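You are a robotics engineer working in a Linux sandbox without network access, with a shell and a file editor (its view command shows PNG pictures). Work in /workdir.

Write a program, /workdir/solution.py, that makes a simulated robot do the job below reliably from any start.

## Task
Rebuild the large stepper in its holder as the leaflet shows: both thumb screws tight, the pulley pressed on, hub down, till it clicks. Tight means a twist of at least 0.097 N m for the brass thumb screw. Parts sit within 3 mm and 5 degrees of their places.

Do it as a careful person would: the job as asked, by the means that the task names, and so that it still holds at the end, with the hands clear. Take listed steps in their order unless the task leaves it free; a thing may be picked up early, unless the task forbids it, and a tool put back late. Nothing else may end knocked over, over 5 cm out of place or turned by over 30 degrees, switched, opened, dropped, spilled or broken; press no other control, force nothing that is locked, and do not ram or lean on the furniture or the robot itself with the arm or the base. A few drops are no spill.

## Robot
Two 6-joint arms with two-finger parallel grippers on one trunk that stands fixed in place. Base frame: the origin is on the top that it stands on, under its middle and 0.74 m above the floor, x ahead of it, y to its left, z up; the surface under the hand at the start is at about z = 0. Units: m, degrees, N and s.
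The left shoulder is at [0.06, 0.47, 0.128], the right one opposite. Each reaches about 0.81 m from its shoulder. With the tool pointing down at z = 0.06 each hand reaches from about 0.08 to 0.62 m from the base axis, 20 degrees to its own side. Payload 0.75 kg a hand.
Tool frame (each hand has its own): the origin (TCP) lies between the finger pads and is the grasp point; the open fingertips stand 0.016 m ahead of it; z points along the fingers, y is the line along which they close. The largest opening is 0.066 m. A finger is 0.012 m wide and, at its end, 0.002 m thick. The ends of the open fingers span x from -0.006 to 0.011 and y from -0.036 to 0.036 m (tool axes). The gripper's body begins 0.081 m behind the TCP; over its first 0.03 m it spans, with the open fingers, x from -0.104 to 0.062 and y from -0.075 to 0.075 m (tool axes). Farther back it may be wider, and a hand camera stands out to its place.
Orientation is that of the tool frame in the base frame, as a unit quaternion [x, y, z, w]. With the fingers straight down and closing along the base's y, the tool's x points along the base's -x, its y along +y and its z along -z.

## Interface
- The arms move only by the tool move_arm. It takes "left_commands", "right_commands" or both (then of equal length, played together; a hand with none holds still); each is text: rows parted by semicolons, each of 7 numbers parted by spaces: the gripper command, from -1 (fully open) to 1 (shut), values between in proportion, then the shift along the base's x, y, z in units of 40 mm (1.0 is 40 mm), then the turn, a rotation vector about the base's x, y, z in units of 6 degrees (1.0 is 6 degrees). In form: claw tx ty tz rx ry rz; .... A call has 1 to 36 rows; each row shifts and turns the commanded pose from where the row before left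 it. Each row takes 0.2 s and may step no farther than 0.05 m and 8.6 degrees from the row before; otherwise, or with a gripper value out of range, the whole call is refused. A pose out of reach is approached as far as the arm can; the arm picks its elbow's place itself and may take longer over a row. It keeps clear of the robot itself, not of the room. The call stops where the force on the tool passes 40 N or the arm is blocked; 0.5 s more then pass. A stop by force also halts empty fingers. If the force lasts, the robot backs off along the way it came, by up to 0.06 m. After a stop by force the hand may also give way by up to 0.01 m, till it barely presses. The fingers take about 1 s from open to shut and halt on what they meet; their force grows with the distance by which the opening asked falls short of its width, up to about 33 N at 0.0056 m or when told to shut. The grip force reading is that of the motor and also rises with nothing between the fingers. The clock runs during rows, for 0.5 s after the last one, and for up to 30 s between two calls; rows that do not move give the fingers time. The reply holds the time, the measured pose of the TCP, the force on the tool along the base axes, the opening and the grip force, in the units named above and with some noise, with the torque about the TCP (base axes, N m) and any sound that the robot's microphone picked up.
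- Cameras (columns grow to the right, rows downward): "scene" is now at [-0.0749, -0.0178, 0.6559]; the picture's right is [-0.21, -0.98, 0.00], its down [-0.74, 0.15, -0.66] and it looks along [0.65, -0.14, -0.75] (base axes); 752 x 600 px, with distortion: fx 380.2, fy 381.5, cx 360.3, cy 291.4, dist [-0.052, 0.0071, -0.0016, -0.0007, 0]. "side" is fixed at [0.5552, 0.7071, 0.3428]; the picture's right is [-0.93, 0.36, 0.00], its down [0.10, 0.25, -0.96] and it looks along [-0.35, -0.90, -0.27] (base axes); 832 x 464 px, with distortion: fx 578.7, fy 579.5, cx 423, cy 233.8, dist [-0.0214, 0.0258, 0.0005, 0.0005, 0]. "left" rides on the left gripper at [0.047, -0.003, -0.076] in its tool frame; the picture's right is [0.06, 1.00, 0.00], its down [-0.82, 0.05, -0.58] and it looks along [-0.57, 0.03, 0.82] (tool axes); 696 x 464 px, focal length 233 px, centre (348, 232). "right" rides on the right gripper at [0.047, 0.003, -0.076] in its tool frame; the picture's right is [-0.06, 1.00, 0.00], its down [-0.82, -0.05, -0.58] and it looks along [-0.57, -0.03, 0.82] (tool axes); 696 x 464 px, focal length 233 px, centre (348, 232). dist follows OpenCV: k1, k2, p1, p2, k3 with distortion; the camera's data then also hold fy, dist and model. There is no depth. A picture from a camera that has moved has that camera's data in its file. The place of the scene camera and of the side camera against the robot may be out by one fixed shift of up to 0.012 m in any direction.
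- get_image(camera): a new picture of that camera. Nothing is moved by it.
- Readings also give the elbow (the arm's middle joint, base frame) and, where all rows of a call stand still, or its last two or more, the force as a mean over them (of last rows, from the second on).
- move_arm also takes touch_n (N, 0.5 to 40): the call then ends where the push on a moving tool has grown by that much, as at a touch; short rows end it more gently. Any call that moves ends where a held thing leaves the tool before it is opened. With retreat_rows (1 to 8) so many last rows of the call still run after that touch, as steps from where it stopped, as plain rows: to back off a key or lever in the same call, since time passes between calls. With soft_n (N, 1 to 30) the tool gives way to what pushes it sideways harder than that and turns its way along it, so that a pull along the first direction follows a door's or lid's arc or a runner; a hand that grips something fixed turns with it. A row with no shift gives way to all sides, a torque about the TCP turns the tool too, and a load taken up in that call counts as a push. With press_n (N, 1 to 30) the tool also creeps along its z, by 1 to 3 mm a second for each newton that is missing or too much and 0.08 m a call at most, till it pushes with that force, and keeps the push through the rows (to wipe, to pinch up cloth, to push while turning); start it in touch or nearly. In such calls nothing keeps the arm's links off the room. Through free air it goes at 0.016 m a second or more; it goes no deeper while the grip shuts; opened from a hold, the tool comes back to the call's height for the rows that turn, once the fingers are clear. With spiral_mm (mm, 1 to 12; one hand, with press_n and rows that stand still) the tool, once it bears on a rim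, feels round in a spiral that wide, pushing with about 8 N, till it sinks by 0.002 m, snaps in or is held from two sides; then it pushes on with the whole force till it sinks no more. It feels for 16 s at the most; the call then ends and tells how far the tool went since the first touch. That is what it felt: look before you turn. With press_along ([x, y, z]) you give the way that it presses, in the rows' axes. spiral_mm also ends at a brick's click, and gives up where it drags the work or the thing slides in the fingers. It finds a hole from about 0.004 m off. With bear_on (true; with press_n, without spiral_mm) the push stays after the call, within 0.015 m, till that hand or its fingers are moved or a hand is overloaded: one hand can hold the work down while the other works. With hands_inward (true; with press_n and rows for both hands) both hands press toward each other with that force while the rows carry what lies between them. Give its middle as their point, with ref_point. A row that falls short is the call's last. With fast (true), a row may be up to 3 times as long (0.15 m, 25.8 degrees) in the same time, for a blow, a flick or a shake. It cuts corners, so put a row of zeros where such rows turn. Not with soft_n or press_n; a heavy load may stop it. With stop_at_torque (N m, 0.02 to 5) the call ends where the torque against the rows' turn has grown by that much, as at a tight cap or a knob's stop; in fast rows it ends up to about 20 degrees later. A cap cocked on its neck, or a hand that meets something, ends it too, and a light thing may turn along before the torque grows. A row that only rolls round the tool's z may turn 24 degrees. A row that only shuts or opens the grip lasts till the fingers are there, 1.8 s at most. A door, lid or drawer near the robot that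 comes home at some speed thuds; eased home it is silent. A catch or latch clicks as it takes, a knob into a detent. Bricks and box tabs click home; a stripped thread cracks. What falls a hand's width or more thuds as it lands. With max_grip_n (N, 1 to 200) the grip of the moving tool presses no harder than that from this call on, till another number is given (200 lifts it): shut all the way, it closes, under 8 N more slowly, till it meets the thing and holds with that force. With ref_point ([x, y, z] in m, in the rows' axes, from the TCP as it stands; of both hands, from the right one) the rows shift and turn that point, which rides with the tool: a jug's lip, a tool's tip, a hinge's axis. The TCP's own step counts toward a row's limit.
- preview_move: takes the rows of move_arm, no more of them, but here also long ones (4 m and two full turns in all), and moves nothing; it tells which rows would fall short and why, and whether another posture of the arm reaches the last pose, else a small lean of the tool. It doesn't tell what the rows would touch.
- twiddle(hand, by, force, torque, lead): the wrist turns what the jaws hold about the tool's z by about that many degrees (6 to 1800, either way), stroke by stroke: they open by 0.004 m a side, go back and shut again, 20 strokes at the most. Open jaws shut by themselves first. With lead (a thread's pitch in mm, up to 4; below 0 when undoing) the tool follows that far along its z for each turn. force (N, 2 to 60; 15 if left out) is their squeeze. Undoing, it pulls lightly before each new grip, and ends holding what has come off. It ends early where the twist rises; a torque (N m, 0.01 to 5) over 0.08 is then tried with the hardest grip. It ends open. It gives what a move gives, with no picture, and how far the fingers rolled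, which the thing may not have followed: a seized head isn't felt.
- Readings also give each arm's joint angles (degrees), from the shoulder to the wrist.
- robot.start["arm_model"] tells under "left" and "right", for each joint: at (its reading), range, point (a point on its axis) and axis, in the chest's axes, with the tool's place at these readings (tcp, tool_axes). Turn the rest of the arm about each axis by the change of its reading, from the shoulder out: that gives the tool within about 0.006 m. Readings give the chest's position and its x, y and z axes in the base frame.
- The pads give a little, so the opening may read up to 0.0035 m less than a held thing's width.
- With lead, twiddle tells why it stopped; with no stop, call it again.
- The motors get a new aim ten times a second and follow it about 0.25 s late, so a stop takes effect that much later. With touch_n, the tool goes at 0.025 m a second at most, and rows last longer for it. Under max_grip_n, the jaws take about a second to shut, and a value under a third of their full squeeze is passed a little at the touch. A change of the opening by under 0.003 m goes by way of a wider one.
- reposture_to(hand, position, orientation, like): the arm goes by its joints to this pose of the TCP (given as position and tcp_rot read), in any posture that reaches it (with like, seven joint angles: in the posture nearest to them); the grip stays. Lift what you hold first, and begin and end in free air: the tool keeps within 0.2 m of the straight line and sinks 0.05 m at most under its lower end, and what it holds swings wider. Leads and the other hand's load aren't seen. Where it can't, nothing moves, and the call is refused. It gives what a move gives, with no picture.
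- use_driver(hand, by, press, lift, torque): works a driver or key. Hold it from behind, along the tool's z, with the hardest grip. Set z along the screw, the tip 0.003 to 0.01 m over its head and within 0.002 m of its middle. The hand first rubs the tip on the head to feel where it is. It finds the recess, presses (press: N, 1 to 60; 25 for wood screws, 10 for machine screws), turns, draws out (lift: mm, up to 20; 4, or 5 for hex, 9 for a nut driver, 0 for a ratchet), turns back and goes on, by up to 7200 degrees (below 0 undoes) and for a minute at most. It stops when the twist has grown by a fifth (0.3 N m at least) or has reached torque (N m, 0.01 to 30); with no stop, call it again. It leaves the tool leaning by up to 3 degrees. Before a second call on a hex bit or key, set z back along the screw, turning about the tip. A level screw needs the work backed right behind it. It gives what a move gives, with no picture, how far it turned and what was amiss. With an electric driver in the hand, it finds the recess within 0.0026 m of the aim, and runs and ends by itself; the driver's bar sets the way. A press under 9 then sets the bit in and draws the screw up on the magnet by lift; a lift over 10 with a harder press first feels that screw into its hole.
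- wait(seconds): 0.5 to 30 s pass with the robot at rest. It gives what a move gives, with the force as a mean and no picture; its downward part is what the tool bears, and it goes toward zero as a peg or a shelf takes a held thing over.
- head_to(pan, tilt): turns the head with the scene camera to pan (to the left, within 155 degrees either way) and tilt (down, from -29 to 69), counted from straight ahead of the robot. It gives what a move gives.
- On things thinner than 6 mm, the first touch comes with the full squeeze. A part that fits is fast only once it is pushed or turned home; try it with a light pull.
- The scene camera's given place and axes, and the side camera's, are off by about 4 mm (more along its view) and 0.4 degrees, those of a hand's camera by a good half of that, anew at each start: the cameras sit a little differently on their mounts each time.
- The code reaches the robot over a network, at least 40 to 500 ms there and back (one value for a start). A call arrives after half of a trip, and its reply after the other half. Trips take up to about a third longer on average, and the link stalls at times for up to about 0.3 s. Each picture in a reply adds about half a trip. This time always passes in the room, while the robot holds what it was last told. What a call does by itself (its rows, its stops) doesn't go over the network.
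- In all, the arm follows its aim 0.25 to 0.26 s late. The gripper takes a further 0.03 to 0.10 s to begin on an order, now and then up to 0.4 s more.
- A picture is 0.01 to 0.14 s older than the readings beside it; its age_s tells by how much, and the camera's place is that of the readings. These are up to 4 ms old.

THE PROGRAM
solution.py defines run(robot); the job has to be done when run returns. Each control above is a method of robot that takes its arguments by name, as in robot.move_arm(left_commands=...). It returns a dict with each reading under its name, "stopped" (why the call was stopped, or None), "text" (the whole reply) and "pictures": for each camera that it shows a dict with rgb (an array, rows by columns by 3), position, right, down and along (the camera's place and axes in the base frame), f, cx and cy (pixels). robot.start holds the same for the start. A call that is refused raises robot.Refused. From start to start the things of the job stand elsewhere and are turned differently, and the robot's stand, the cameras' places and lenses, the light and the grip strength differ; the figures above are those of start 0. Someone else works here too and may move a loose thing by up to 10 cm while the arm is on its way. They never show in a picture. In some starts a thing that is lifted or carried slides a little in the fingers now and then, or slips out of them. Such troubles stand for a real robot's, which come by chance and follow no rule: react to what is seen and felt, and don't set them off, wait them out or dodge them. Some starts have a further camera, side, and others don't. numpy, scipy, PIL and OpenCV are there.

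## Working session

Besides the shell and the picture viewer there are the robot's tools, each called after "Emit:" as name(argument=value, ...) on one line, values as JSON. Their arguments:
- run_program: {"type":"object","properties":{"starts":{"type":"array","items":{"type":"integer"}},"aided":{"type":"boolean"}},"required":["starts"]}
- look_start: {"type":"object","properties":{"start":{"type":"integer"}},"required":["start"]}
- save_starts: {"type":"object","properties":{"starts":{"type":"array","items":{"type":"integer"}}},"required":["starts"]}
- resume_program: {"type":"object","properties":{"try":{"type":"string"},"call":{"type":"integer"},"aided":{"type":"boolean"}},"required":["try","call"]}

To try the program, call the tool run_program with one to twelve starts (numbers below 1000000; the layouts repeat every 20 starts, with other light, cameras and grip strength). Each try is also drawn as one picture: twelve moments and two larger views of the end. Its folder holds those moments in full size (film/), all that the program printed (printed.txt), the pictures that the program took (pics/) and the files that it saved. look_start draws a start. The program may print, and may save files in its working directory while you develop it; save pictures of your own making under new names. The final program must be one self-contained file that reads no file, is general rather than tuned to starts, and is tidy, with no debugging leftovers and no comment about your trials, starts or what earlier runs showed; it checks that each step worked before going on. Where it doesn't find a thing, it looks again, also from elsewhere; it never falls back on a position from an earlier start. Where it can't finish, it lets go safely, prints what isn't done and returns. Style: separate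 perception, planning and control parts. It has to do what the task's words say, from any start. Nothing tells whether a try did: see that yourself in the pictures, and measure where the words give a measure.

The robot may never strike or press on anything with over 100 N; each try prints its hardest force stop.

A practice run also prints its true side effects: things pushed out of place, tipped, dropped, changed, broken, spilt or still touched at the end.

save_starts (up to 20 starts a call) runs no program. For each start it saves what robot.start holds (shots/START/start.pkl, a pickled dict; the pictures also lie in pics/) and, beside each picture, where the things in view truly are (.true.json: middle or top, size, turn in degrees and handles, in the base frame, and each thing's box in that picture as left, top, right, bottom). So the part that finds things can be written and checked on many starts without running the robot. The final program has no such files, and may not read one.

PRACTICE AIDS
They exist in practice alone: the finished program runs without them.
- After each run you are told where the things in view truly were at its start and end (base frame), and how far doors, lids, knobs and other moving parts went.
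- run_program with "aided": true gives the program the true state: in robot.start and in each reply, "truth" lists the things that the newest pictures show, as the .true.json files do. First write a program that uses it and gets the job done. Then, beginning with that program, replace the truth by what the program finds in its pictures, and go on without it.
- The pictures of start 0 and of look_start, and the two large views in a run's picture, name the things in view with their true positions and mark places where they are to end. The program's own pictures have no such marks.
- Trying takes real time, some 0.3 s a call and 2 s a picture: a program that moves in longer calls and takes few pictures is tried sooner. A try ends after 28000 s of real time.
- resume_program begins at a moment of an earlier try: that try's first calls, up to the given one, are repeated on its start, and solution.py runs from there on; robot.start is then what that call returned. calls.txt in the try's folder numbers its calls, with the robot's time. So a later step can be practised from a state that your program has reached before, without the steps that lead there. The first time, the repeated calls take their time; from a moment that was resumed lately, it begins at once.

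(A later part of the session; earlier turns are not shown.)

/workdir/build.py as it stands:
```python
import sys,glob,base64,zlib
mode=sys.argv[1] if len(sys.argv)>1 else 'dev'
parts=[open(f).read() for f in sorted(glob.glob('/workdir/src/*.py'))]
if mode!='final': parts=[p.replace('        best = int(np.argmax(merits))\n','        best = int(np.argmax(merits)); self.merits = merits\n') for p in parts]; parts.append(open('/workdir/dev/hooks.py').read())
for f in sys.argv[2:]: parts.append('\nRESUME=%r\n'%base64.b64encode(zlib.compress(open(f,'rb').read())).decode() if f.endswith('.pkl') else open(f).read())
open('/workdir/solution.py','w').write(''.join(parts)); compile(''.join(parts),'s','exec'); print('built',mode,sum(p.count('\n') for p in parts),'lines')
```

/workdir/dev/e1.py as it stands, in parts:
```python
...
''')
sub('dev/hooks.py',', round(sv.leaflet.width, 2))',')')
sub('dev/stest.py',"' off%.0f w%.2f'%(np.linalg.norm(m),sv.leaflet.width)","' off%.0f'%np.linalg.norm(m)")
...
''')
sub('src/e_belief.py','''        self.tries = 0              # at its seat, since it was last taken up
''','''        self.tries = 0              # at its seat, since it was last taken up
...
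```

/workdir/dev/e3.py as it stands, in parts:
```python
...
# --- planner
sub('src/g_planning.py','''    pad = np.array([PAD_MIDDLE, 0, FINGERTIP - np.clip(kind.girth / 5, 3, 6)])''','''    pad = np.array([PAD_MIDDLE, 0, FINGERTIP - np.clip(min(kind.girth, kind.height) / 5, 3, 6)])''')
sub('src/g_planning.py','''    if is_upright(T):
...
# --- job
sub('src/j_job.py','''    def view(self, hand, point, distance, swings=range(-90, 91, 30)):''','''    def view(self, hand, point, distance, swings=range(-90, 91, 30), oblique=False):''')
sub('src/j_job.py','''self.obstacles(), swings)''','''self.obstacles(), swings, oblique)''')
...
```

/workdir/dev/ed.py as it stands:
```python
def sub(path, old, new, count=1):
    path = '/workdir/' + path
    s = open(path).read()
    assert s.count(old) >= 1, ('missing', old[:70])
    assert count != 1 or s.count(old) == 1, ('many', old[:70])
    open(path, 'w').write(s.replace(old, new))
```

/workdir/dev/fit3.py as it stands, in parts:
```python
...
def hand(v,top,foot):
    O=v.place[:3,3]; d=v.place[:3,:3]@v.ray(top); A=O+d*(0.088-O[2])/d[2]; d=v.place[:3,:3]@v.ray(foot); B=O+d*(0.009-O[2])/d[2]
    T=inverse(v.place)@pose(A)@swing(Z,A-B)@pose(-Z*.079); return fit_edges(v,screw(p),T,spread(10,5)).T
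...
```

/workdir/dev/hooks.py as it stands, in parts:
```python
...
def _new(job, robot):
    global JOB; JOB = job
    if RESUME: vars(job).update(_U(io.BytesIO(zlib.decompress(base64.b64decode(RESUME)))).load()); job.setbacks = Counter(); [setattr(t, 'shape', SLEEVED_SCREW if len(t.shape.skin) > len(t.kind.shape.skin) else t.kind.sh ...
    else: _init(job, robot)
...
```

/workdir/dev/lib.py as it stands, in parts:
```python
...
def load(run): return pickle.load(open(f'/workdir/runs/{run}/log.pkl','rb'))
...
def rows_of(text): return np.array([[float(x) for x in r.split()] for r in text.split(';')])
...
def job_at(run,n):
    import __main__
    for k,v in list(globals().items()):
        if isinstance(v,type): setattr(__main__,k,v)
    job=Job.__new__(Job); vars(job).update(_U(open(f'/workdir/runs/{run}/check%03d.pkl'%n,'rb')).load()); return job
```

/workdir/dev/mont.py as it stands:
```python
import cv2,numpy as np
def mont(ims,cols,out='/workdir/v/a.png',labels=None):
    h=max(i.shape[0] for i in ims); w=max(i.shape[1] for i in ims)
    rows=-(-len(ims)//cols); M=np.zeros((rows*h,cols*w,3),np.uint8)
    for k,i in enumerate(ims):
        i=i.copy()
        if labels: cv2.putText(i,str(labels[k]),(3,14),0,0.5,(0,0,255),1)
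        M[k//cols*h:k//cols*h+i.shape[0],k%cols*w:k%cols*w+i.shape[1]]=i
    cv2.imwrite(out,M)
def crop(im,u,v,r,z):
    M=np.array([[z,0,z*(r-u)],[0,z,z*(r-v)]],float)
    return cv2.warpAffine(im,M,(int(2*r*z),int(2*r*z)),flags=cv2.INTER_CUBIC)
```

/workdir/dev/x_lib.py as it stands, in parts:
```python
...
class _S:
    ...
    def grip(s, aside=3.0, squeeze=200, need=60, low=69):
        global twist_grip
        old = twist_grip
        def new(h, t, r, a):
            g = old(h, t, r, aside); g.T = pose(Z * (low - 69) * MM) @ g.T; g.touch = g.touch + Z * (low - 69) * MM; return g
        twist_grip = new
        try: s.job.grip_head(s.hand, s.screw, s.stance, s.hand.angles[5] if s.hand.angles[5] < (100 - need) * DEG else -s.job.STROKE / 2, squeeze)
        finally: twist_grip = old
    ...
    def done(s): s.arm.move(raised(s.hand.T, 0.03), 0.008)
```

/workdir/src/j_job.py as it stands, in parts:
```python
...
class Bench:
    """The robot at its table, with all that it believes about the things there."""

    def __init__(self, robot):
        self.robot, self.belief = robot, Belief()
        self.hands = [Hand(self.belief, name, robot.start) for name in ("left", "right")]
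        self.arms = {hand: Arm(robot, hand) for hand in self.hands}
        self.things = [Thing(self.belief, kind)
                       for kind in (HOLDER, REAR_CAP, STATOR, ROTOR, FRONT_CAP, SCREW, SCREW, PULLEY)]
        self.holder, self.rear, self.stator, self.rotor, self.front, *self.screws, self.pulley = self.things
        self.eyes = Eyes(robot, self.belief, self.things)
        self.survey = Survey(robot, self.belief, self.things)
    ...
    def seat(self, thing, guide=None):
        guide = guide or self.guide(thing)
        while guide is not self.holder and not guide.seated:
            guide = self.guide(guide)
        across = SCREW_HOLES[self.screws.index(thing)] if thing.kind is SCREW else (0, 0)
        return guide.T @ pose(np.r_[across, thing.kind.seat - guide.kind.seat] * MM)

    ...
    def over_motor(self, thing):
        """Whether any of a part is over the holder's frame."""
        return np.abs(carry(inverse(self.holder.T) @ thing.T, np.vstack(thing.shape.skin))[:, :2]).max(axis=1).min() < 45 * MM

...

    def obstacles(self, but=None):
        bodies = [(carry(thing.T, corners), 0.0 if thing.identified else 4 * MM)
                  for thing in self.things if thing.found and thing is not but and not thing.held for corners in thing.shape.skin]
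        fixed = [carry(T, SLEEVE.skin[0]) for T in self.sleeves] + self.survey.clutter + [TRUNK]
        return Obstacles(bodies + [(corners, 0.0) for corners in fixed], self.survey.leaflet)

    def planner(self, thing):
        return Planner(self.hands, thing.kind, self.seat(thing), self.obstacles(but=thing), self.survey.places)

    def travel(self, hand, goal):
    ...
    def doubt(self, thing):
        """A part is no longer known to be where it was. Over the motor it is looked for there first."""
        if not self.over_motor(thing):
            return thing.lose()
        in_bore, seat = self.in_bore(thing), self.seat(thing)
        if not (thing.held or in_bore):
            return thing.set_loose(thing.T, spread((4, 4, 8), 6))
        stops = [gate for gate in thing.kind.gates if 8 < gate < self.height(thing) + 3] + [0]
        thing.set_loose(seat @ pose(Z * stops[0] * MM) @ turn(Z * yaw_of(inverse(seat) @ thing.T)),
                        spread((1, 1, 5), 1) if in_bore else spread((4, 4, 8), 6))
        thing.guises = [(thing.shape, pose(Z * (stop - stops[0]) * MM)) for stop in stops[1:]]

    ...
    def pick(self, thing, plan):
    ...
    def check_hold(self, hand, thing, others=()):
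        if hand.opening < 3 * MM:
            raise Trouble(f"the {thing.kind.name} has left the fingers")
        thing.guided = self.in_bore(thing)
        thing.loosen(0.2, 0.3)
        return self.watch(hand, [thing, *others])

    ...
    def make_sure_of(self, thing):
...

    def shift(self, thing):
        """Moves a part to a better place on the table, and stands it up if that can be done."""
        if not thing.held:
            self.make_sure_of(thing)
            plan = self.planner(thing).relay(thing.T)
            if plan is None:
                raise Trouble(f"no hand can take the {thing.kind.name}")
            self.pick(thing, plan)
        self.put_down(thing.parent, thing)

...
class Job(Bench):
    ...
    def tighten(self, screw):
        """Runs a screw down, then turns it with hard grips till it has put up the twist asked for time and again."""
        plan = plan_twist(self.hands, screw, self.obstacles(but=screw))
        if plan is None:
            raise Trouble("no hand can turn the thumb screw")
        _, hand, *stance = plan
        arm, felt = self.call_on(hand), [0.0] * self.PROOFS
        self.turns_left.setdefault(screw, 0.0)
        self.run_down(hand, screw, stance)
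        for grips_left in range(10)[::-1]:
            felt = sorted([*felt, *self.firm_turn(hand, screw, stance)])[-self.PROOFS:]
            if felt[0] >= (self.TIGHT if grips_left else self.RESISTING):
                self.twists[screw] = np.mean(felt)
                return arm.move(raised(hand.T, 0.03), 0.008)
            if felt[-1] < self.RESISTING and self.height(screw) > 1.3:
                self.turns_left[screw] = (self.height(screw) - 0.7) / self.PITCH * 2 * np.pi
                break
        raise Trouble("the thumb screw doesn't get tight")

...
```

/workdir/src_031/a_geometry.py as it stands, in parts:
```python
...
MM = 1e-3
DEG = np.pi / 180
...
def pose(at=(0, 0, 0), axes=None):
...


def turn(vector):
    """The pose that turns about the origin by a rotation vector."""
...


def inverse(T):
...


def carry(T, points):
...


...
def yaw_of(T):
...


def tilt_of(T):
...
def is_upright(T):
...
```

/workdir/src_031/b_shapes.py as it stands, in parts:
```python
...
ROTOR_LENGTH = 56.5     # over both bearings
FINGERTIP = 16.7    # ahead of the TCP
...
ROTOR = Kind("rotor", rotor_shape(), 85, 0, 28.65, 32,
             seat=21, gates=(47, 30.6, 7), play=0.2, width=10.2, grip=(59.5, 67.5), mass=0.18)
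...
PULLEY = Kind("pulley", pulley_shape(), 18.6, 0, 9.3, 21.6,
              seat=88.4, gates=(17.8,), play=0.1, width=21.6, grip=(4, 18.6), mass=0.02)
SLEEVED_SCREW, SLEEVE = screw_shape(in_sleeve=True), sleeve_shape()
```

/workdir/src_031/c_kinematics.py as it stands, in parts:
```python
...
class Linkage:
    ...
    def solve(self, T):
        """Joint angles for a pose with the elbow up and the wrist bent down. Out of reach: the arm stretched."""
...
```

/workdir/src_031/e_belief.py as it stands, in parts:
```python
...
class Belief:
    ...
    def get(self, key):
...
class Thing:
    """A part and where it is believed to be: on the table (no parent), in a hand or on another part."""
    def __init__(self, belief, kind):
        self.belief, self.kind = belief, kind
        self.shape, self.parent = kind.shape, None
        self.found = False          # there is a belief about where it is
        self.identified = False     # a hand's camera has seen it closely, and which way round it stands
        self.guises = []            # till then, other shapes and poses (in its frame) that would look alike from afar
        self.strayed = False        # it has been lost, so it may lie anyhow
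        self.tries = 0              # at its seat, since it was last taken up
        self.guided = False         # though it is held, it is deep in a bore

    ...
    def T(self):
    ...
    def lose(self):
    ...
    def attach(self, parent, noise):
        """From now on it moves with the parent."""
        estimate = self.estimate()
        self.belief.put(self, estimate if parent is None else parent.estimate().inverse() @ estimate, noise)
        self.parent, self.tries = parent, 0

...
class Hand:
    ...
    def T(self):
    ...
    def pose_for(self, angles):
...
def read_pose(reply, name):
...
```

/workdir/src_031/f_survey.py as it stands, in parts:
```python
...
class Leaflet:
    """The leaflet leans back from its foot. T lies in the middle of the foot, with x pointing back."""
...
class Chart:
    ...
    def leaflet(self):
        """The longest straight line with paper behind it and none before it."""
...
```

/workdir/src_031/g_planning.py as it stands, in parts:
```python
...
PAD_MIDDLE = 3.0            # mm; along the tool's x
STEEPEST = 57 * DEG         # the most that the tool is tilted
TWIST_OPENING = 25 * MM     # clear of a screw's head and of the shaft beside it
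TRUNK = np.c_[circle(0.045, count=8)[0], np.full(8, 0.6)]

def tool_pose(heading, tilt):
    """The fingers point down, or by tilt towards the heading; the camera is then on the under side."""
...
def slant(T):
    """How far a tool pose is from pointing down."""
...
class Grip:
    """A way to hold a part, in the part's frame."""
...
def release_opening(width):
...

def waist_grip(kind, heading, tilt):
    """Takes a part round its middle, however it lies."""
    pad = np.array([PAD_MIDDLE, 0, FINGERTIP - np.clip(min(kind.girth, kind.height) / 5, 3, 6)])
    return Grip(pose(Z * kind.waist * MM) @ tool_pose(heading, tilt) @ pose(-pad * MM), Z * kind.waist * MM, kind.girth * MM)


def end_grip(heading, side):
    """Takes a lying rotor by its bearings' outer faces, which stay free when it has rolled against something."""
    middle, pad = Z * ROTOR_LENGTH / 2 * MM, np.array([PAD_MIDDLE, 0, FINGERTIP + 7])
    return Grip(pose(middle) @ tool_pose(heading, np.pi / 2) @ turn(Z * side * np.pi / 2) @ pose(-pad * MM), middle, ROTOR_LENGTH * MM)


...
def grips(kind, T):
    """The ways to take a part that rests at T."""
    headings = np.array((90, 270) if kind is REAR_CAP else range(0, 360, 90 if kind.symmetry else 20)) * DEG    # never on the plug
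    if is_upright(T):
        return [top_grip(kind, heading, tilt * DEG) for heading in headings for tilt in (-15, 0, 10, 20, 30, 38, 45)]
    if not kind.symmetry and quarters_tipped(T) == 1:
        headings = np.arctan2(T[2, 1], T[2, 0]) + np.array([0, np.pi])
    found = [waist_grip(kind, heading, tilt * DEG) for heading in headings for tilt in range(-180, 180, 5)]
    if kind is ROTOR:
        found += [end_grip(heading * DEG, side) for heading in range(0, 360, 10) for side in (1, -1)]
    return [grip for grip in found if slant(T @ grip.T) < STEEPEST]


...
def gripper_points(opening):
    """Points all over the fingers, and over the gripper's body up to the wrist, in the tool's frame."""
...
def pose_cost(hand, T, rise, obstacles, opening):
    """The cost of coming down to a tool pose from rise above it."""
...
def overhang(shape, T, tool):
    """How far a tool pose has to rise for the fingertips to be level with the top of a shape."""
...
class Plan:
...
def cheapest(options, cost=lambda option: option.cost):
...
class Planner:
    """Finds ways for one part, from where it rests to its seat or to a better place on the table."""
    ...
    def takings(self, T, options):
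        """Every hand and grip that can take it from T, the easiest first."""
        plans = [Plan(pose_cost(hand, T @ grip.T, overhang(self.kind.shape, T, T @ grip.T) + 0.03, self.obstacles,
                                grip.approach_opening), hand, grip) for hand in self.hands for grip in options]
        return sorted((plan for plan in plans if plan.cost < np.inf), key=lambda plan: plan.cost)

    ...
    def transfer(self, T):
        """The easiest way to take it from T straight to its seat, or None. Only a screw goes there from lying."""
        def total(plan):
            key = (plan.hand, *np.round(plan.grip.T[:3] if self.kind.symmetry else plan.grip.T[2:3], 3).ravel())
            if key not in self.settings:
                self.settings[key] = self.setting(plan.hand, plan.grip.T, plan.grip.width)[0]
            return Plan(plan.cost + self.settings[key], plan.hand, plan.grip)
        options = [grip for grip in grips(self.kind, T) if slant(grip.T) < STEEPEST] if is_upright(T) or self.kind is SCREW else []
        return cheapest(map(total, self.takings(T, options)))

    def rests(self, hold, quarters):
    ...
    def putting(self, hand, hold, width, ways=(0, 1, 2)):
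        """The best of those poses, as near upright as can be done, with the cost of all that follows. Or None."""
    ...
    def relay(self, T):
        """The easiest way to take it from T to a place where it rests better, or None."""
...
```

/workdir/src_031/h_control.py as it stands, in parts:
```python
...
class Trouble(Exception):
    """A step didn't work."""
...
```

```bash
cd /workdir/dev && sed -n '/^class Kind/,$p' ../src/b_shapes.py | head -90; cat > t2.py <<'E'
from lib import *
for s,n,name in ((723,223,'screws'),(725,593,'pulley'),(732,316,'screws'),(736,34,'rear')):
    job=job_at('032_start%d'%s,n)
    th=getattr(job,name); th=[t for t in th if t.found and not t.seated and not is_upright(t.T)][0] if name=='screws' else th
    p=job.planner(th); G=grips(th.kind,th.T); t0=time.time()
    tk=p.takings(th.T,G); print(s,th.identified,np.round(th.middle*1e3),round(tilt_of(th.T)/DEG),len(G),'takings',len(tk),[(q.hand.name[0],round(q.cost,1),round(q.grip.width*1e3),round(slant(th.T@q.grip.T)/DEG),round(slant(q.grip.T)/DEG)) for q in tk[:5]])
    r=p.relay(th.T); print('  relay',r and (r.hand.name,round(r.cost,1),r.grip.width,r.grip.touch*1e3),'%.1fs'%(time.time()-t0))
E
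python t2.py
```

```text
class Kind:
    """What is known of a sort of part beforehand. Lengths in mm."""
    name: str
    shape: Shape
    height: float
    symmetry: int           # how many times it looks the same in one turn; 0 for a round part
    waist: float            # the height of its bulk's middle
    girth: float            # and its width there
    seat: float = 0.0       # how high its foot lies in the finished motor, over the holder's foot
    gates: tuple = ()       # the heights over its seat at which it has to enter something
    play: float = 0.0       # how far off the middle of its seat it may sit
    width: float = 0.0      # across which the fingers take it from above
    grip: tuple = ()        # the lowest and highest point of the side that they take then
    mass: float = 0.0       # kg, roughly

    def middle(self, T):
        return carry(T, Z * self.waist * MM)

    @property
    def end_for_end(self):
        """The turn that leaves its bulk where it is, with the other end up."""
        return pose(Z * 2 * self.waist * MM) @ turn(X * np.pi)

    def alike(self, A, B):
        """Whether two poses are about the same. Which end of a round part is which isn't told by its outline."""
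        off = inverse(A) @ B
        if not self.symmetry:
            return abs(off[2, 2]) > np.cos(30 * DEG)
        return tilt_of(off) < 30 * DEG and abs(wrap(yaw_of(off), 2 * np.pi / self.symmetry)) < 30 * DEG

    def rest(self, tipped=0.0):
        """Its pose on a level floor with its middle over the origin, when tipped about its y by a multiple of 90 degrees."""
        height = abs(np.sin(tipped)) * self.girth / 2 + np.cos(tipped) * (self.waist - self.height * (np.cos(tipped) < 0))
        if self is SCREW:
            tipped *= 0.953     # its point lies on the floor too
        return pose(Z * height * MM) @ turn(Y * tipped) @ pose(-Z * self.waist * MM)

    def on_table(self, point, yaw, tipped=0.0):
        """A resting pose with its middle over a point, between the table's height and a board's."""
        return standing(*point[:2], (self is not HOLDER) * BOARD_HEIGHT / 2, yaw) @ self.rest(tipped)

    def resting_doubt(self, T, across_mm, yaw_deg):
        """How far it may be from T, when it rests about so somewhere on the table."""
        lean = 0.05 if self is HOLDER else 7 if self.symmetry or tilt_of(T) > 45 * DEG else 2
        level = adjoint(pose(Z * self.waist * MM, T[:3, :3].T))
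        return level @ spread((across_mm, across_mm, 0.05 if self is HOLDER else 4.5), (lean, lean, yaw_deg)) @ level.T


HOLDER = Kind("holder", holder_shape(), 17, 1, 15, 72)
REAR_CAP = Kind("rear end cap", rear_cap_shape(), 18.5, 1, 8, MOTOR_WIDTH,
                seat=12, gates=(4.8,), play=0.7, width=MOTOR_WIDTH, grip=(7.5, 16), mass=0.09)
STATOR = Kind("stator", stator_shape(), 40, 2, 20.15, MOTOR_WIDTH,
              seat=28, gates=(2.5,), play=0.2, width=MOTOR_WIDTH, grip=(24, 40), mass=0.48)
ROTOR = Kind("rotor", rotor_shape(), 85, 0, 28.65, 32,
             seat=21, gates=(47, 30.6, 7), play=0.2, width=10.2, grip=(59.5, 67.5), mass=0.18)
FRONT_CAP = Kind("front end cap", front_cap_shape(), 20, 2, 10.45, MOTOR_WIDTH,
                 seat=65.5, gates=(40.5, 12, 2.5), play=0.2, width=MOTOR_WIDTH, grip=(8, 18), mass=0.09)
SCREW = Kind("thumb screw", screw_shape(), 79, 0, 73, 14.6,
             seat=22, gates=(62, 46, 6), play=0.3, width=14.6, grip=(69, 79), mass=0.03)
PULLEY = Kind("pulley", pulley_shape(), 18.6, 0, 9.3, 21.6,
              seat=88.4, gates=(17.8,), play=0.1, width=21.6, grip=(4, 18.6), mass=0.02)
SLEEVED_SCREW, SLEEVE = screw_shape(in_sleeve=True), sleeve_shape()
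723 True [387.   1.  14.] 86 46 takings 0 []
  relay None 0.1s
725 True [ 457. -141.   10.] 91 46 takings 0 []
  relay None 0.1s
732 True [463.  29.  10.] 99 46 takings 0 []
  relay None 0.1s
736 True [154. 125.  11.] 179 46 takings 0 []
  relay None 0.1s
```

```bash
cd /workdir/dev && python - <<'E'
from ed import sub
P='src/g_planning.py'
sub(P,'''def waist_grip(kind, heading, tilt):
    """Takes a part round its middle, however it lies."""
    pad = np.array([PAD_MIDDLE, 0, FINGERTIP - np.clip(min(kind.girth, kind.height) / 5, 3, 6)])
    return Grip(pose(Z * kind.waist * MM) @ tool_pose(heading, tilt) @ pose(-pad * MM), Z * kind.waist * MM, kind.girth * MM)


def end_grip(heading, side):
    """Takes a lying rotor by its bearings' outer faces, which stay free when it has rolled against something."""
    middle, pad = Z * ROTOR_LENGTH / 2 * MM, np.array([PAD_MIDDLE, 0, FINGERTIP + 7])
    return Grip(pose(middle) @ tool_pose(heading, np.pi / 2) @ turn(Z * side * np.pi / 2) @ pose(-pad * MM), middle, ROTOR_LENGTH * MM)
''','''def waist_grip(kind, heading, tilt, waist, girth):
    """Takes a part across its axis, however it lies, at the height waist where it is girth wide."""
    pad = np.array([PAD_MIDDLE, 0, FINGERTIP - np.clip(min(girth, kind.height) / 5, 3, 6)])
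    return Grip(pose(Z * waist * MM) @ tool_pose(heading, tilt) @ pose(-pad * MM), Z * waist * MM, girth * MM)


def end_grip(heading, side, length, short):
    """Takes a lying round part by its end faces, which stay free when it has rolled against something.
    The fingertips stop short of its axis."""
    middle, pad = Z * length / 2 * MM, np.array([PAD_MIDDLE, 0, FINGERTIP + short])
    return Grip(pose(middle) @ tool_pose(heading, np.pi / 2) @ turn(Z * side * np.pi / 2) @ pose(-pad * MM), middle, length * MM)
''')
sub(P,'''    found = [waist_grip(kind, heading, tilt * DEG) for heading in headings for tilt in range(-180, 180, 5)]
    if kind is ROTOR:
        found += [end_grip(heading * DEG, side) for heading in range(0, 360, 10) for side in (1, -1)]
''','''    waists = [(kind.waist, kind.girth)] + SHANK * (kind is SCREW)
    found = [waist_grip(kind, heading, tilt * DEG, *waist) for waist in waists for heading in headings for tilt in range(-180, 180, 5)]
    if kind in ENDS:
        found += [end_grip(heading * DEG, side, *ENDS[kind]) for heading in range(0, 360, 10) for side in (1, -1)]
''')
sub(P,'''TRUNK = np''','''SHANK = [(height, 5) for height in (10, 25, 40, 55)]            # mm; where else a lying screw can be taken
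ENDS = {ROTOR: (ROTOR_LENGTH, 7), PULLEY: (PULLEY.height, 3)}   # mm; see end_grip
TRUNK = np''')
E
python t2.py; cat > t3.py <<'E'
from lib import *
Grip.approach_opening=property(lambda s: release_opening(s.width))
exec(open('t2.py').read().split('\n',1)[1])
E
python t3.py
```

```text
723 True [387.   1.  14.] 86 230 takings 45 [('r', np.float64(0.1), 5, 19, 105), ('r', np.float64(0.1), 5, 19, 105), ('r', np.float64(0.1), 5, 14, 100), ('r', np.float64(0.2), 5, 24, 110), ('r', np.float64(0.2), 5, 24, 110)]
  relay ('right', np.float64(2.1), 0.005, array([ 0.,  0., 10.])) 14.0s
725 True [ 457. -141.   10.] 91 68 takings 8 [('r', np.float64(0.2), 19, 18, 90), ('r', np.float64(0.3), 19, 28, 90), ('r', np.float64(0.4), 19, 8, 90), ('r', np.float64(0.6), 19, 18, 90), ('r', np.float64(0.7), 19, 8, 90)]
  relay ('right', np.float64(9.7), 0.018600000000000002, array([0. , 0. , 9.3])) 4.1s
732 True [463.  29.  10.] 99 230 takings 1 [('l', np.float64(4.3), 5, 6, 105)]
  relay ('left', np.float64(6.3), 0.005, array([ 0.,  0., 55.])) 7.4s
736 True [154. 125.  11.] 179 46 takings 0 []
  relay None 0.1s
723 True [387.   1.  14.] 86 230 takings 45 [('r', np.float64(0.1), 5, 19, 105), ('r', np.float64(0.1), 5, 19, 105), ('r', np.float64(0.1), 5, 14, 100), ('r', np.float64(0.2), 5, 24, 110), ('r', np.float64(0.2), 5, 24, 110)]
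  relay ('right', np.float64(2.1), 0.005, array([ 0.,  0., 10.])) 14.7s
725 True [ 457. -141.   10.] 91 68 takings 8 [('r', np.float64(0.2), 19, 18, 90), ('r', np.float64(0.3), 19, 28, 90), ('r', np.float64(0.4), 19, 8, 90), ('r', np.float64(0.6), 19, 18, 90), ('r', np.float64(0.7), 19, 8, 90)]
  relay ('right', np.float64(9.7), 0.018600000000000002, array([0. , 0. , 9.3])) 3.0s
732 True [463.  29.  10.] 99 230 takings 1 [('l', np.float64(4.2), 5, 6, 105)]
  relay ('left', np.float64(6.1), 0.005, array([ 0.,  0., 55.])) 5.3s
736 True [154. 125.  11.] 179 46 takings 0 []
  relay None 0.1s
```

```bash
cd /workdir/dev && python - <<'E'
from ed import sub
P='src/g_planning.py'; J='src/j_job.py'; B='src/e_belief.py'
sub(P,'''        plans = [Plan(pose_cost(hand, T @ grip.T, overhang(self.kind.shape, T, T @ grip.T) + 0.03, self.obstacles,
                                grip.approach_opening), hand, grip) for hand in self.hands for grip in options]
''','''        def cost(hand, grip):
            rise, lever = overhang(self.kind.shape, T, T @ grip.T) + 0.03, abs(grip.touch[2] / MM - self.kind.waist)
            return pose_cost(hand, T @ grip.T, rise, self.obstacles, grip.approach_opening) + lever / 20
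        plans = [Plan(cost(hand, grip), hand, grip) for hand in self.hands for grip in options]
''')
sub(P,'''        options = [grip for grip in grips(self.kind, T) if slant(grip.T) < STEEPEST] if is_upright(T) or self.kind is SCREW else []
        return cheapest(map(total, self.takings(T, options)))
''','''        options = grips(self.kind, T) if is_upright(T) or self.kind is SCREW else []
        from_above = [grip for grip in options if slant(grip.T) < STEEPEST and grip.width == self.kind.width * MM]
        return cheapest(map(total, self.takings(T, from_above)))
''')
sub(J,'''    def obstacles(self, but=None):
        bodies = [(carry(thing.T, corners), 0.0 if thing.identified else 4 * MM)
                  for thing in self.things if thing.found and thing is not but and not thing.held for corners in thing.shape.skin]
''','''    def obstacles(self, but=()):
        bodies = [(carry(thing.T, corners), 0.0 if thing.identified else 4 * MM) for thing in self.things
                  if thing.found and thing not in but and not thing.held for corners in thing.shape.skin]
''')
sub(J,'''    def planner(self, thing):
        return Planner(self.hands, thing.kind, self.seat(thing), self.obstacles(but=thing), self.survey.places)
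''','''    def planner(self, thing, without=None):
        return Planner(self.hands, thing.kind, self.seat(thing), self.obstacles(but=(thing, without)), self.survey.places)
''')
sub(J,'self.obstacles(but=screw))','self.obstacles(but=[screw]))')
sub(J,'''        if not self.over_motor(thing):
            return thing.lose()
        in_bore''','''        thing.doubts += 1
        if not self.over_motor(thing) or thing.doubts > 3:
            return thing.lose()
        in_bore''')
sub(B,'''        self.guided = False ''','''        self.doubts = 0             # how often it wasn't where it seemed, since it was last taken up or let go
        self.guided = False ''')
sub(B,'self.parent, self.tries = parent, 0','self.parent, self.tries, self.doubts = parent, 0, 0')
sub(J,'''    def shift(self, thing):
        """Moves a part to a better place on the table, and stands it up if that can be done."""
        if not thing.held:
            self.make_sure_of(thing)
            plan = self.planner(thing).relay(thing.T)
            if plan is None:
                raise Trouble(f"no hand can take the {thing.kind.name}")
            self.pick(thing, plan)
''','''    def blocker(self, thing):
        """The loose neighbour without which a part could be taken, or None."""
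        apart = lambda other: np.linalg.norm(other.middle - thing.middle)
        near = [other for other in self.things[1:] if other is not thing and other.found and other.parent is None
                and other.shape is not SLEEVED_SCREW and apart(other) < 0.15]
        return next((other for other in sorted(near, key=apart) if self.planner(thing, other).relay(thing.T)), None)

    def shift(self, thing, make_room=True):
        """Moves a part to a better place on the table, and stands it up if that can be done. Or moves what blocks it."""
        if not thing.held:
            self.make_sure_of(thing)
            plan = self.planner(thing).relay(thing.T)
            if plan is None and make_room and (neighbour := self.blocker(thing)):
                return self.shift(neighbour, make_room=False)
            if plan is None:
                raise Trouble(f"no hand can take the {thing.kind.name}")
            self.pick(thing, plan)
''')
s=open('../'+J).read(); print(s.count('hand.opening < 3 * MM'))
s=s.replace('hand.opening < 3 * MM','hand.opening < self.EMPTY').replace('''    """The robot at its table, with all that it believes about the things there."""
''','''    """The robot at its table, with all that it believes about the things there."""
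    EMPTY = 1.5 * MM        # shut fingers that are closer than this hold nothing
''')
open('../'+J,'w').write(s)
sub('dev/hooks.py',"[setattr(t, 'shape'","[vars(t).setdefault('doubts', 0) for t in job.things]; [setattr(t, 'shape'")
E
cat >> t2.py <<'E'
    if not r:
        for t in job.things: t.shape=SLEEVED_SCREW if len(t.shape.skin)>len(t.kind.shape.skin) else t.kind.shape
        t0=time.time(); b=job.blocker(th); print('  blocker',b and b.kind.name,'%.1fs'%(time.time()-t0))
        if b:
            r=job.planner(b).relay(b.T); print(r.hand.name,r.cost); print(job.planner(b).putting(r.hand,r.grip.T,r.grip.width)[1][:3,3])
E
python t2.py; grep -n "obstacles(but" ../src/*.py *.py | cut -c1-140
```

```text
2
723 True [387.   1.  14.] 86 230 takings 45 [('r', np.float64(1.9), 5, 24, 110), ('r', np.float64(1.9), 5, 19, 105), ('r', np.float64(2.2), 5, 14, 100), ('r', np.float64(2.3), 5, 29, 115), ('r', np.float64(2.5), 5, 19, 105)]
  relay ('right', np.float64(4.0), 0.005, array([ 0.,  0., 40.])) 8.4s
725 True [ 457. -141.   10.] 91 68 takings 8 [('r', np.float64(0.2), 19, 18, 90), ('r', np.float64(0.3), 19, 28, 90), ('r', np.float64(0.4), 19, 8, 90), ('r', np.float64(0.6), 19, 18, 90), ('r', np.float64(0.7), 19, 8, 90)]
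  relay ('right', np.float64(9.7), 0.018600000000000002, array([0. , 0. , 9.3])) 2.9s
732 True [463.  29.  10.] 99 230 takings 1 [('l', np.float64(5.2), 5, 6, 105)]
  relay ('left', np.float64(7.2), 0.005, array([ 0.,  0., 55.])) 3.1s
736 True [154. 125.  11.] 179 46 takings 0 []
  relay None 0.1s
  blocker front end cap 1.0s
left 0.5387016715884236
[0.2  0.22 0.  ]
../src/j_job.py:70:        return Planner(self.hands, thing.kind, self.seat(thing), self.obstacles(but=(thing, without)), self.survey.places
../src/j_job.py:519:        plan = plan_twist(self.hands, screw, self.obstacles(but=[screw]))
e1.py:155:        plan = plan_twist(self.hands, screw, self.obstacles(but=screw))
plantest.py:12:        if th.kind is PULLEY: tw=[plan_twist(job.hands,x,job.obstacles(but=x)) for x in job.screws if x.found]
resttest.py:13:            t0=time.time(); ob=job.obstacles(but=th)
twtest.py:13:        ob=job.obstacles(but=x); o=''
x_lib.py:11:        _, s.hand, *s.stance = plan_twist(job.hands, screw, job.obstacles(but=screw)); s.arm = job.call_on(s.hand)
x_prep.py:8:        _, hand, *stance = plan_twist(job.hands, screw, job.obstacles(but=screw)); arm = job.call_on(hand)
x_probe.py:14:        plan = plan_twist(job.hands, screw, job.obstacles(but=screw)); hand = plan.hand; arm = job.call_on(hand)
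x_tight.py:8:        _, hand, *stance = plan_twist(job.hands, screw, job.obstacles(but=screw)); arm = job.call_on(hand)
```

```bash
cd /workdir
ls runs/032_start727 | grep check | tr '\n' ' ' | tail -c 400; python build.py dev runs/032_start723/check223.pkl
```

```text
ck130.pkl check159.pkl check201.pkl check213.pkl check218.pkl check222.pkl check226.pkl check229.pkl check233.pkl check237.pkl check240.pkl check244.pkl check248.pkl check251.pkl check255.pkl check263.pkl check266.pkl check270.pkl check278.pkl check281.pkl check285.pkl check293.pkl check296.pkl check300.pkl check308.pkl check311.pkl check315.pkl check325.pkl check328.pkl check332.pkl check340.pkl built dev 2544 lines
```

Emit:
resume_program(try="032_start723", call=223, aided=true)

```text
start 723: the program ran to its end; ended at 911 s after 332 calls; force stops 0; side effects: none; picture: runs/033_start723/film.png
truly, at the start (base frame, m): motor holder middle [0.377, 0.052, 0.009], turned -91.0 degrees; rear end cap middle [0.318, 0.315, 0.018], turned 111.0 degrees; wound stator middle [0.141, 0.109, 0.02], turned 94.0 degrees; toothed rotor middle [0.379, 0.164, 0.052], turned -94.0 degrees; front end cap middle [0.517, -0.25, 0.01], turned -132.0 degrees; brass thumb screw middle [0.4, -0.215, 0.049], turned -94.0 degrees; brass thumb screw middle [0.34, -0.211, 0.049], turned -94.0 degrees; blue belt pulley middle [0.482, 0.082, 0.009], turned -35.0 degrees; large stepper parts board middle [0.355, 0.23, 0.005], turned -90.0 degrees; large stepper parts board middle [0.339, -0.159, 0.022], turned -94.0 degrees; large stepper leaflet middle [0.63, 0.05, 0.133], turned -90.0 degrees
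truly, at the end (base frame, m): motor holder middle [0.377, 0.053, 0.009], turned -91.0 degrees; rear end cap middle [0.373, 0.053, 0.021], turned -92.0 degrees; wound stator middle [0.377, 0.052, 0.048], turned 88.0 degrees; toothed rotor middle [0.377, 0.052, 0.064], turned -111.0 degrees; front end cap middle [0.377, 0.052, 0.076], turned -92.0 degrees; brass thumb screw middle [0.398, 0.03, 0.061], turned -57.0 degrees; brass thumb screw middle [0.356, 0.075, 0.061], turned 130.0 degrees; blue belt pulley middle [0.377, 0.052, 0.097], turned 9.0 degrees; large stepper parts board middle [0.355, 0.23, 0.005], turned -90.0 degrees; large stepper parts board middle [0.34, -0.157, 0.022], turned -94.0 degrees; orange t-shirt middle [0.353, 0.592, 0.048], its own corners (two of the hem, then the upper outer ends) [[0.447, 0.601, 0.008], [0.343, 0.573, 0.006], [0.434, 0.721, 0.016], [0.422, 0.533, 0.005]], the middle of its top edge [0.243, 0.625, 0.009], 12% lying open; white laundry basket middle [0.455, 0.615, 0.043], turned -90.0 degrees; large stepper leaflet middle [0.63, 0.05, 0.133], turned -90.0 degrees; green t-shirt middle [0.561, 0.621, 0.05], its own corners (two of the hem, then the upper outer ends) [[0.463, 0.664, 0.006], [0.495, 0.645, 0.005], [0.464, 0.581, 0.034], [0.465, 0.596, 0.008]], the middle of its top edge [0.62, 0.6, 0.082], 13% lying open
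END left 0 twists [0.172, 0.171] calls 333 robot 911 s real 820 s cpu 41 s
```

```bash
cd /workdir && grep -E "TROUBLE|IDENT|PICK|PUT|BAD" runs/033_start723/trace.txt | grep -v "cap  sup" | cut -c1-150 | head -12; python build.py dev runs/032_start736/check034.pkl
```

```text
[  4  405] PICK thumb screw right at [359. -66.   9.] tilt 86 slant 19/105 cost 3.95 [ 52.  31.  86.   8.  43. -18.]
[ 27  456] PUT thumb screw [ 280. -125.   16.] tilt 84.4
[ 30  468] IDENT thumb screw True True [ 281. -126.   17.] tilt 85 yaw 154 
[ 30  468] PICK thumb screw left at [ 346. -157.   10.] tilt 85 slant 45/40 cost 1.70 [-81.  48.  64.  49.  49. -82.]
[ 42  492]    l rotor         sup 0.71 vis   3 sur 0.4 BAD d[-0.   0.  -0.   0.  -0.1  0. ] seat[ 0.1  0.1 -0.1 -0.   0.1 -0. ]
[ 42  492]    l stator        sup 0.55 vis   6 sur 0.4 BAD d[ 0.1  0.1 -0.1 -0.  -0.  -0. ] seat[ 0.3 -0.1 -0.2 -0.   0.   0.1]
[ 44  494]    l rotor         sup 0.81 vis   6 sur 0.8 BAD d[-0.1  0.  -0.   0.  -0.1  0. ] seat[ 0.   0.1 -0.2 -0.   0.1 -0. ]
[ 44  494]    l stator        sup 0.37 vis  14 sur 0.7 BAD d[ 0.1  0.2 -0.2  0.  -0.  -0.1] seat[ 0.3  0.  -0.2  0.   0.   0.1]
[ 46  496]    l rotor         sup 0.66 vis  10 sur 0.6 BAD d[-0.1  0.  -0.  -0.  -0.1  0. ] seat[ 0.   0.1 -0.2 -0.1  0.1 -0. ]
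[ 46  496]    l stator        sup 0.38 vis  16 sur 0.4 BAD d[ 0.1  0.1 -0.1  0.  -0.  -0.1] seat[ 0.2 -0.1 -0.1  0.   0.1  0.1]
[ 48  498]    l rotor         sup 0.68 vis  13 sur 0.8 BAD d[-0.1  0.1 -0.  -0.  -0.1  0. ] seat[ 0.   0.1 -0.2 -0.1  0.1 -0. ]
[ 48  498]    l stator        sup 0.45 vis  16 sur 0.5 BAD d[ 0.1  0.1 -0.1  0.  -0.  -0.2] seat[ 0.3 -0.1 -0.1  0.   0.1 -0. ]
built dev 2544 lines
```

Emit:
resume_program(try="032_start736", call=34, aided=true)

```text
start 736: the program ran to its end; ended at 924 s after 499 calls; force stops 0; side effects: none; picture: runs/034_start736/film.png
truly, at the start (base frame, m): motor holder middle [0.403, 0.047, 0.009], turned -105.0 degrees; rear end cap middle [0.278, 0.249, 0.018], turned 91.0 degrees; wound stator middle [0.277, 0.093, 0.02], turned -93.0 degrees; toothed rotor middle [0.412, -0.288, 0.043], turned -85.0 degrees; front end cap middle [0.19, 0.075, 0.01], turned -136.0 degrees; brass thumb screw middle [0.42, -0.182, 0.049], turned -90.0 degrees; brass thumb screw middle [0.36, -0.182, 0.049], turned -90.0 degrees; blue belt pulley middle [0.499, 0.063, 0.009], turned 172.0 degrees; large stepper parts board middle [0.355, -0.13, 0.022], turned -90.0 degrees; large stepper parts board middle [0.363, 0.231, 0.005], turned -87.0 degrees; large stepper leaflet middle [0.625, 0.017, 0.133], turned -90.0 degrees
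truly, at the end (base frame, m): motor holder middle [0.403, 0.047, 0.009], turned -105.0 degrees; rear end cap middle [0.4, 0.048, 0.021], turned -106.0 degrees; wound stator middle [0.403, 0.047, 0.048], turned -106.0 degrees; toothed rotor middle [0.403, 0.047, 0.064], turned -26.0 degrees; front end cap middle [0.403, 0.047, 0.076], turned -106.0 degrees; brass thumb screw middle [0.388, 0.074, 0.061], turned 175.0 degrees; brass thumb screw middle [0.418, 0.021, 0.061], turned -111.0 degrees; blue belt pulley middle [0.403, 0.047, 0.097], turned -159.0 degrees; large stepper parts board middle [0.363, 0.231, 0.005], turned -87.0 degrees; large stepper parts board middle [0.354, -0.13, 0.022], turned -90.0 degrees; orange t-shirt middle [0.353, 0.593, 0.048], its own corners (two of the hem, then the upper outer ends) [[0.447, 0.601, 0.008], [0.342, 0.573, 0.006], [0.433, 0.722, 0.016], [0.422, 0.533, 0.005]], the middle of its top edge [0.242, 0.625, 0.009], 12% lying open; white laundry basket middle [0.455, 0.615, 0.043], turned -90.0 degrees; large stepper leaflet middle [0.625, 0.017, 0.133], turned -90.0 degrees
END left 0 twists [0.203, 0.164] calls 500 robot 924 s real 1447 s cpu 74 s
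```

```bash
cd /workdir && grep -E "TROUBLE|PICK|PUT" runs/034_start736/trace.txt | cut -c1-130 | head -9; python build.py dev runs/032_start725/check593.pkl
```

```text
[  4   99] PICK front end cap left at [191.  71.   0.] tilt 0 slant 10/10 cost 0.59 [-74.  17. 108.   7.  47. -35.]
[ 22  132] PUT front end cap [206. 222.  11.] tilt 0.1
[ 22  132] PICK rear end cap left at [154. 125.  19.] tilt 179 slant 34/145 cost 11.62 [-55.  14. 124. -45.  53. -62.]
[ 40  169] PUT rear end cap [421. 257.  38.] tilt 89.1
[ 46  191] PICK rear end cap left at [421. 249.  37.] tilt 90 slant 40/50 cost 2.68 [-12.  17. 115. -52.  53. -70.]
[ 65  233] PUT rear end cap [384. 223.  17.] tilt 0.2
[ 67  240] PICK rear end cap left at [384. 223.   9.] tilt 0 slant 10/10 cost 0.91 [-33.  21. 100.  -9.  64. 119.]
[ 89  281] PICK stator left at [280.  90.   0.] tilt 0 slant 10/10 cost 0.33 [-58.  19. 102.  -7.  52.  36.]
[117  334] PICK rotor right at [ 415. -291.   -2.] tilt 0 slant 30/30 cost 2.23 [ 36.   2. 124. -33.  34.  58.]
built dev 2544 lines
```

Emit:
resume_program(try="032_start725", call=593, aided=true)

```text
start 725: the program ran to its end; ended at 959 s after 77 calls; force stops 0; side effects: none; picture: runs/035_start725/film.png
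truly, at the start (base frame, m): motor holder middle [0.406, -0.057, 0.009], turned -94.0 degrees; rear end cap middle [0.242, 0.056, 0.016], turned 125.0 degrees; wound stator middle [0.381, 0.207, 0.029], turned 118.0 degrees; toothed rotor middle [0.177, -0.025, 0.043], turned 122.0 degrees; front end cap middle [0.168, -0.209, 0.01], turned -136.0 degrees; brass thumb screw middle [0.437, -0.292, 0.049], turned -87.0 degrees; brass thumb screw middle [0.377, -0.295, 0.049], turned -87.0 degrees; blue belt pulley middle [0.312, -0.267, 0.018], turned 72.0 degrees; large stepper parts board middle [0.353, 0.131, 0.005], turned -86.0 degrees; large stepper parts board middle [0.37, -0.244, 0.022], turned -87.0 degrees; large stepper leaflet middle [0.625, -0.019, 0.133], turned -90.0 degrees; orange t-shirt middle [0.353, 0.493, 0.048], its own corners (two of the hem, then the upper outer ends) [[0.447, 0.501, 0.008], [0.342, 0.473, 0.006], [0.433, 0.622, 0.016], [0.422, 0.433, 0.005]], the middle of its top edge [0.242, 0.525, 0.009], 12% lying open
truly, at the end (base frame, m): motor holder middle [0.406, -0.058, 0.009], turned -94.0 degrees; rear end cap middle [0.403, -0.057, 0.021], turned -95.0 degrees; wound stator middle [0.406, -0.058, 0.048], turned 86.0 degrees; toothed rotor middle [0.406, -0.058, 0.064], turned 100.0 degrees; front end cap middle [0.406, -0.058, 0.076], turned 86.0 degrees; brass thumb screw middle [0.426, -0.081, 0.061], turned 108.0 degrees; brass thumb screw middle [0.386, -0.035, 0.061], turned -160.0 degrees; blue belt pulley middle [0.406, -0.058, 0.097], turned -26.0 degrees; large stepper parts board middle [0.37, -0.243, 0.022], turned -87.0 degrees; orange t-shirt middle [0.353, 0.493, 0.048], its own corners (two of the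 hem, then the upper outer ends) [[0.447, 0.501, 0.008], [0.342, 0.473, 0.006], [0.433, 0.622, 0.016], [0.422, 0.433, 0.005]], the middle of its top edge [0.242, 0.525, 0.009], 12% lying open; large stepper parts board middle [0.353, 0.131, 0.005], turned -86.0 degrees; white laundry basket middle [0.455, 0.515, 0.043], turned -90.0 degrees; green t-shirt middle [0.561, 0.521, 0.05], its own corners (two of the hem, then the upper outer ends) [[0.463, 0.564, 0.006], [0.495, 0.546, 0.005], [0.464, 0.481, 0.034], [0.465, 0.496, 0.008]], the middle of its top edge [0.62, 0.5, 0.082], 13% lying open; large stepper leaflet middle [0.632, -0.017, 0.133], turned -88.0 degrees
END left 0 twists [0.164, 0.166] calls 78 robot 959 s real 192 s cpu 26 s
```

```bash
cd /workdir && grep -E "TROUBLE|PICK|PUT|IDENT|HEAD" runs/035_start725/trace.txt | cut -c1-150 | head -12; grep HEAD runs/032_start725/trace.txt | tail -3; cd dev; python - <<'E'
from lib import *
L,D=load('035_start725'); last=None
for n,e in enumerate(L):
    for t in e.get('truth') or []:
        if 'leaflet' in t['name'] and (t['centre'],t['yaw'])!=last: last=(t['centre'],t['yaw']); print(n,last)
E
sed -n '/^class Leaflet/,/^class /p' ../src/f_survey.py
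```

```text
[  4  826] PICK pulley right at [ 448. -144.   10.] tilt 91 slant 18/90 cost 9.70 [ 33.  35.  79.  19.  60. -79.]
[ 22  858] PUT pulley [ 384. -206.   21.] tilt 89.1
[ 24  865] IDENT pulley False False [ 384. -206.   21.] tilt 89 yaw 180 
[ 26  872] IDENT pulley True True [ 384. -205.   21.] tilt 90 yaw -179 
[ 26  872] PICK pulley right at [ 374. -206.   21.] tilt 90 slant 40/50 cost 2.55 [31. 45. 68. 18. 99. 31.]
[ 48  908] PUT pulley [ 312. -208.   18.] tilt 0.1
[ 51  918] IDENT pulley True True [ 312. -207.   18.] tilt 0 yaw 120 
[ 51  918] PICK pulley right at [ 312. -207.    9.] tilt 0 slant 10/10 cost 0.45 [ 48.   7. 123.  -2.  36.  12.]
[600  832] HEAD 0 leaflet (array([ 0.54, -0.  ]), 0) places 152 clutter 4
[607  846] HEAD 0 leaflet (array([ 0.54, -0.  ]), 0) places 151 clutter 4
[614  861] HEAD 0 leaflet (array([ 0.54, -0.  ]), 0) places 149 clutter 4
0 ([0.625, -0.019, 0.133], -90.0)
31 ([0.632, -0.017, 0.133], -88.0)
class Leaflet:
    """The leaflet leans back from its foot. T lies in the middle of the foot, with x pointing back."""
    T: np.ndarray
    WIDTH, LEAN = 0.43, 36 * DEG

    def clearance(self, points):
        behind, aside, height = np.moveaxis(carry(inverse(self.T), points), -1, 0)
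        return np.maximum(height * np.sin(self.LEAN) - behind * np.cos(self.LEAN), np.abs(aside) - self.WIDTH / 2 - 0.02)


class Chart:
```

```bash
cd /workdir/dev; cat > t4.py <<'E'
from lib import *
L,D=load('035_start725'); job=job_at('032_start725',593); hand=job.hands[1]
print(job.survey.leaflet.T[:3,3],yaw_of(job.survey.leaflet.T)/DEG)
true=Leaflet(pose((.625-.0965,-.019,0)))
def cl(T):
    P=carry(T,np.vstack(gripper_points(.04))); b,a,h=carry(inverse(true.T),P).T
    d=np.maximum(h*np.sin(36*DEG)-b*np.cos(36*DEG),np.abs(a)-.21); k=d.argmin(); return d[k]*1e3,np.vstack(gripper_points(.04))[k]*1e3
A=read_pose(L[0],'right')
for n,e in enumerate(L[:33]):
    seen=[t['centre'] for t in e.get('truth') or [] if 'leaflet' in t['name']]
    t=e['kw'].get('right_commands'); worst=(99,0,0)
    if t:
        for i,r in enumerate(rows_of(t)):
            A=pose(A[:3,3]+r[1:4]*.04,(turn(r[4:]*6*DEG)@A)[:3,:3]); c=cl(hand.pose_for(hand.linkage.solve(A)))
            if c[0]<worst[0]: worst=(c[0],i,c[1])
    print(n,e['call'],seen,'%.0f'%worst[0],worst[1:],e.get('right_contact_force'))
E
python t4.py | cut -c1-150
```

```text
[ 0.54 -0.    0.  ] -0.5
0 start [[0.625, -0.019, 0.133]] 99 (0, 0) [-0.3, -0.6, -3.0]
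1 move_arm [[0.625, -0.019, 0.133]] 99 (0, 0) [-5.8, -7.9, -2.3]
2 get_image [[0.625, -0.019, 0.133]] 99 (0, 0) None
3 move_arm [[0.625, -0.019, 0.133]] 99 (0, 0) [-3.1, -5.0, -1.6]
4 get_image [[0.625, -0.019, 0.133]] 99 (0, 0) None
5 move_arm [[0.625, -0.019, 0.133]] 45 (22, array([ 62., -75., -81.])) [0.1, 1.2, 3.5]
6 get_image [[0.625, -0.019, 0.133]] 99 (0, 0) None
7 move_arm [[0.625, -0.019, 0.133]] 37 (1, array([ 62., -75., -81.])) [1.6, 1.2, 2.8]
8 get_image [[0.625, -0.019, 0.133]] 99 (0, 0) None
9 move_arm [[0.625, -0.019, 0.133]] 30 (1, array([ 62., -75., -81.])) [0.4, 1.2, 2.8]
10 get_image [[0.625, -0.019, 0.133]] 99 (0, 0) None
11 move_arm [[0.625, -0.019, 0.133]] 30 (0, array([ 62., -75., -81.])) [-1.2, -0.5, 2.6]
12 move_arm [[0.625, -0.019, 0.133]] 38 (0, array([ 62., -75., -81.])) [0.3, -0.3, -3.3]
13 get_image [[0.625, -0.019, 0.133]] 99 (0, 0) None
14 move_arm [[0.625, -0.019, 0.133]] 55 (0, array([ 62., -75., -81.])) [0.2, 0.7, 3.1]
15 get_image [[0.625, -0.019, 0.133]] 99 (0, 0) None
16 move_arm [[0.625, -0.019, 0.133]] 99 (0, 0) [-0.1, 0.4, 1.9]
17 get_image [[0.625, -0.019, 0.133]] 99 (0, 0) None
18 move_arm [[0.625, -0.019, 0.133]] 99 (0, 0) [-0.7, 0.1, 14.6]
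19 move_arm [[0.625, -0.019, 0.133]] 99 (0, 0) [1.5, 1.2, 1.5]
20 move_arm [[0.625, -0.019, 0.133]] 99 (0, 0) [0.4, 1.3, -1.3]
21 move_arm [[0.625, -0.019, 0.133]] 99 (0, 0) [0.6, -0.1, -4.1]
22 get_image [[0.625, -0.019, 0.133]] 99 (0, 0) None
23 move_arm [[0.625, -0.019, 0.133]] 99 (0, 0) [-0.4, -0.9, 1.8]
24 get_image [[0.625, -0.019, 0.133]] 99 (0, 0) None
25 move_arm [[0.625, -0.019, 0.133]] 99 (0, 0) [0.8, -0.3, 3.5]
26 get_image [[0.625, -0.019, 0.133]] 99 (0, 0) None
27 move_arm [[0.625, -0.019, 0.133]] 28 (29, array([-104.,  -45., -111.])) [0.1, -0.1, 1.3]
28 get_image [[0.625, -0.019, 0.133]] 99 (0, 0) None
29 move_arm [[0.625, -0.019, 0.133]] 19 (1, array([-104.,  -45., -111.])) [-0.9, -0.4, 4.6]
30 get_image [[0.625, -0.019, 0.133]] 99 (0, 0) None
31 move_arm [[0.632, -0.017, 0.133]] 6 (4, array([-104.,  -30., -111.])) [-1.1, 1.3, 4.5]
32 get_image [[0.632, -0.017, 0.133]] 99 (0, 0) None
```

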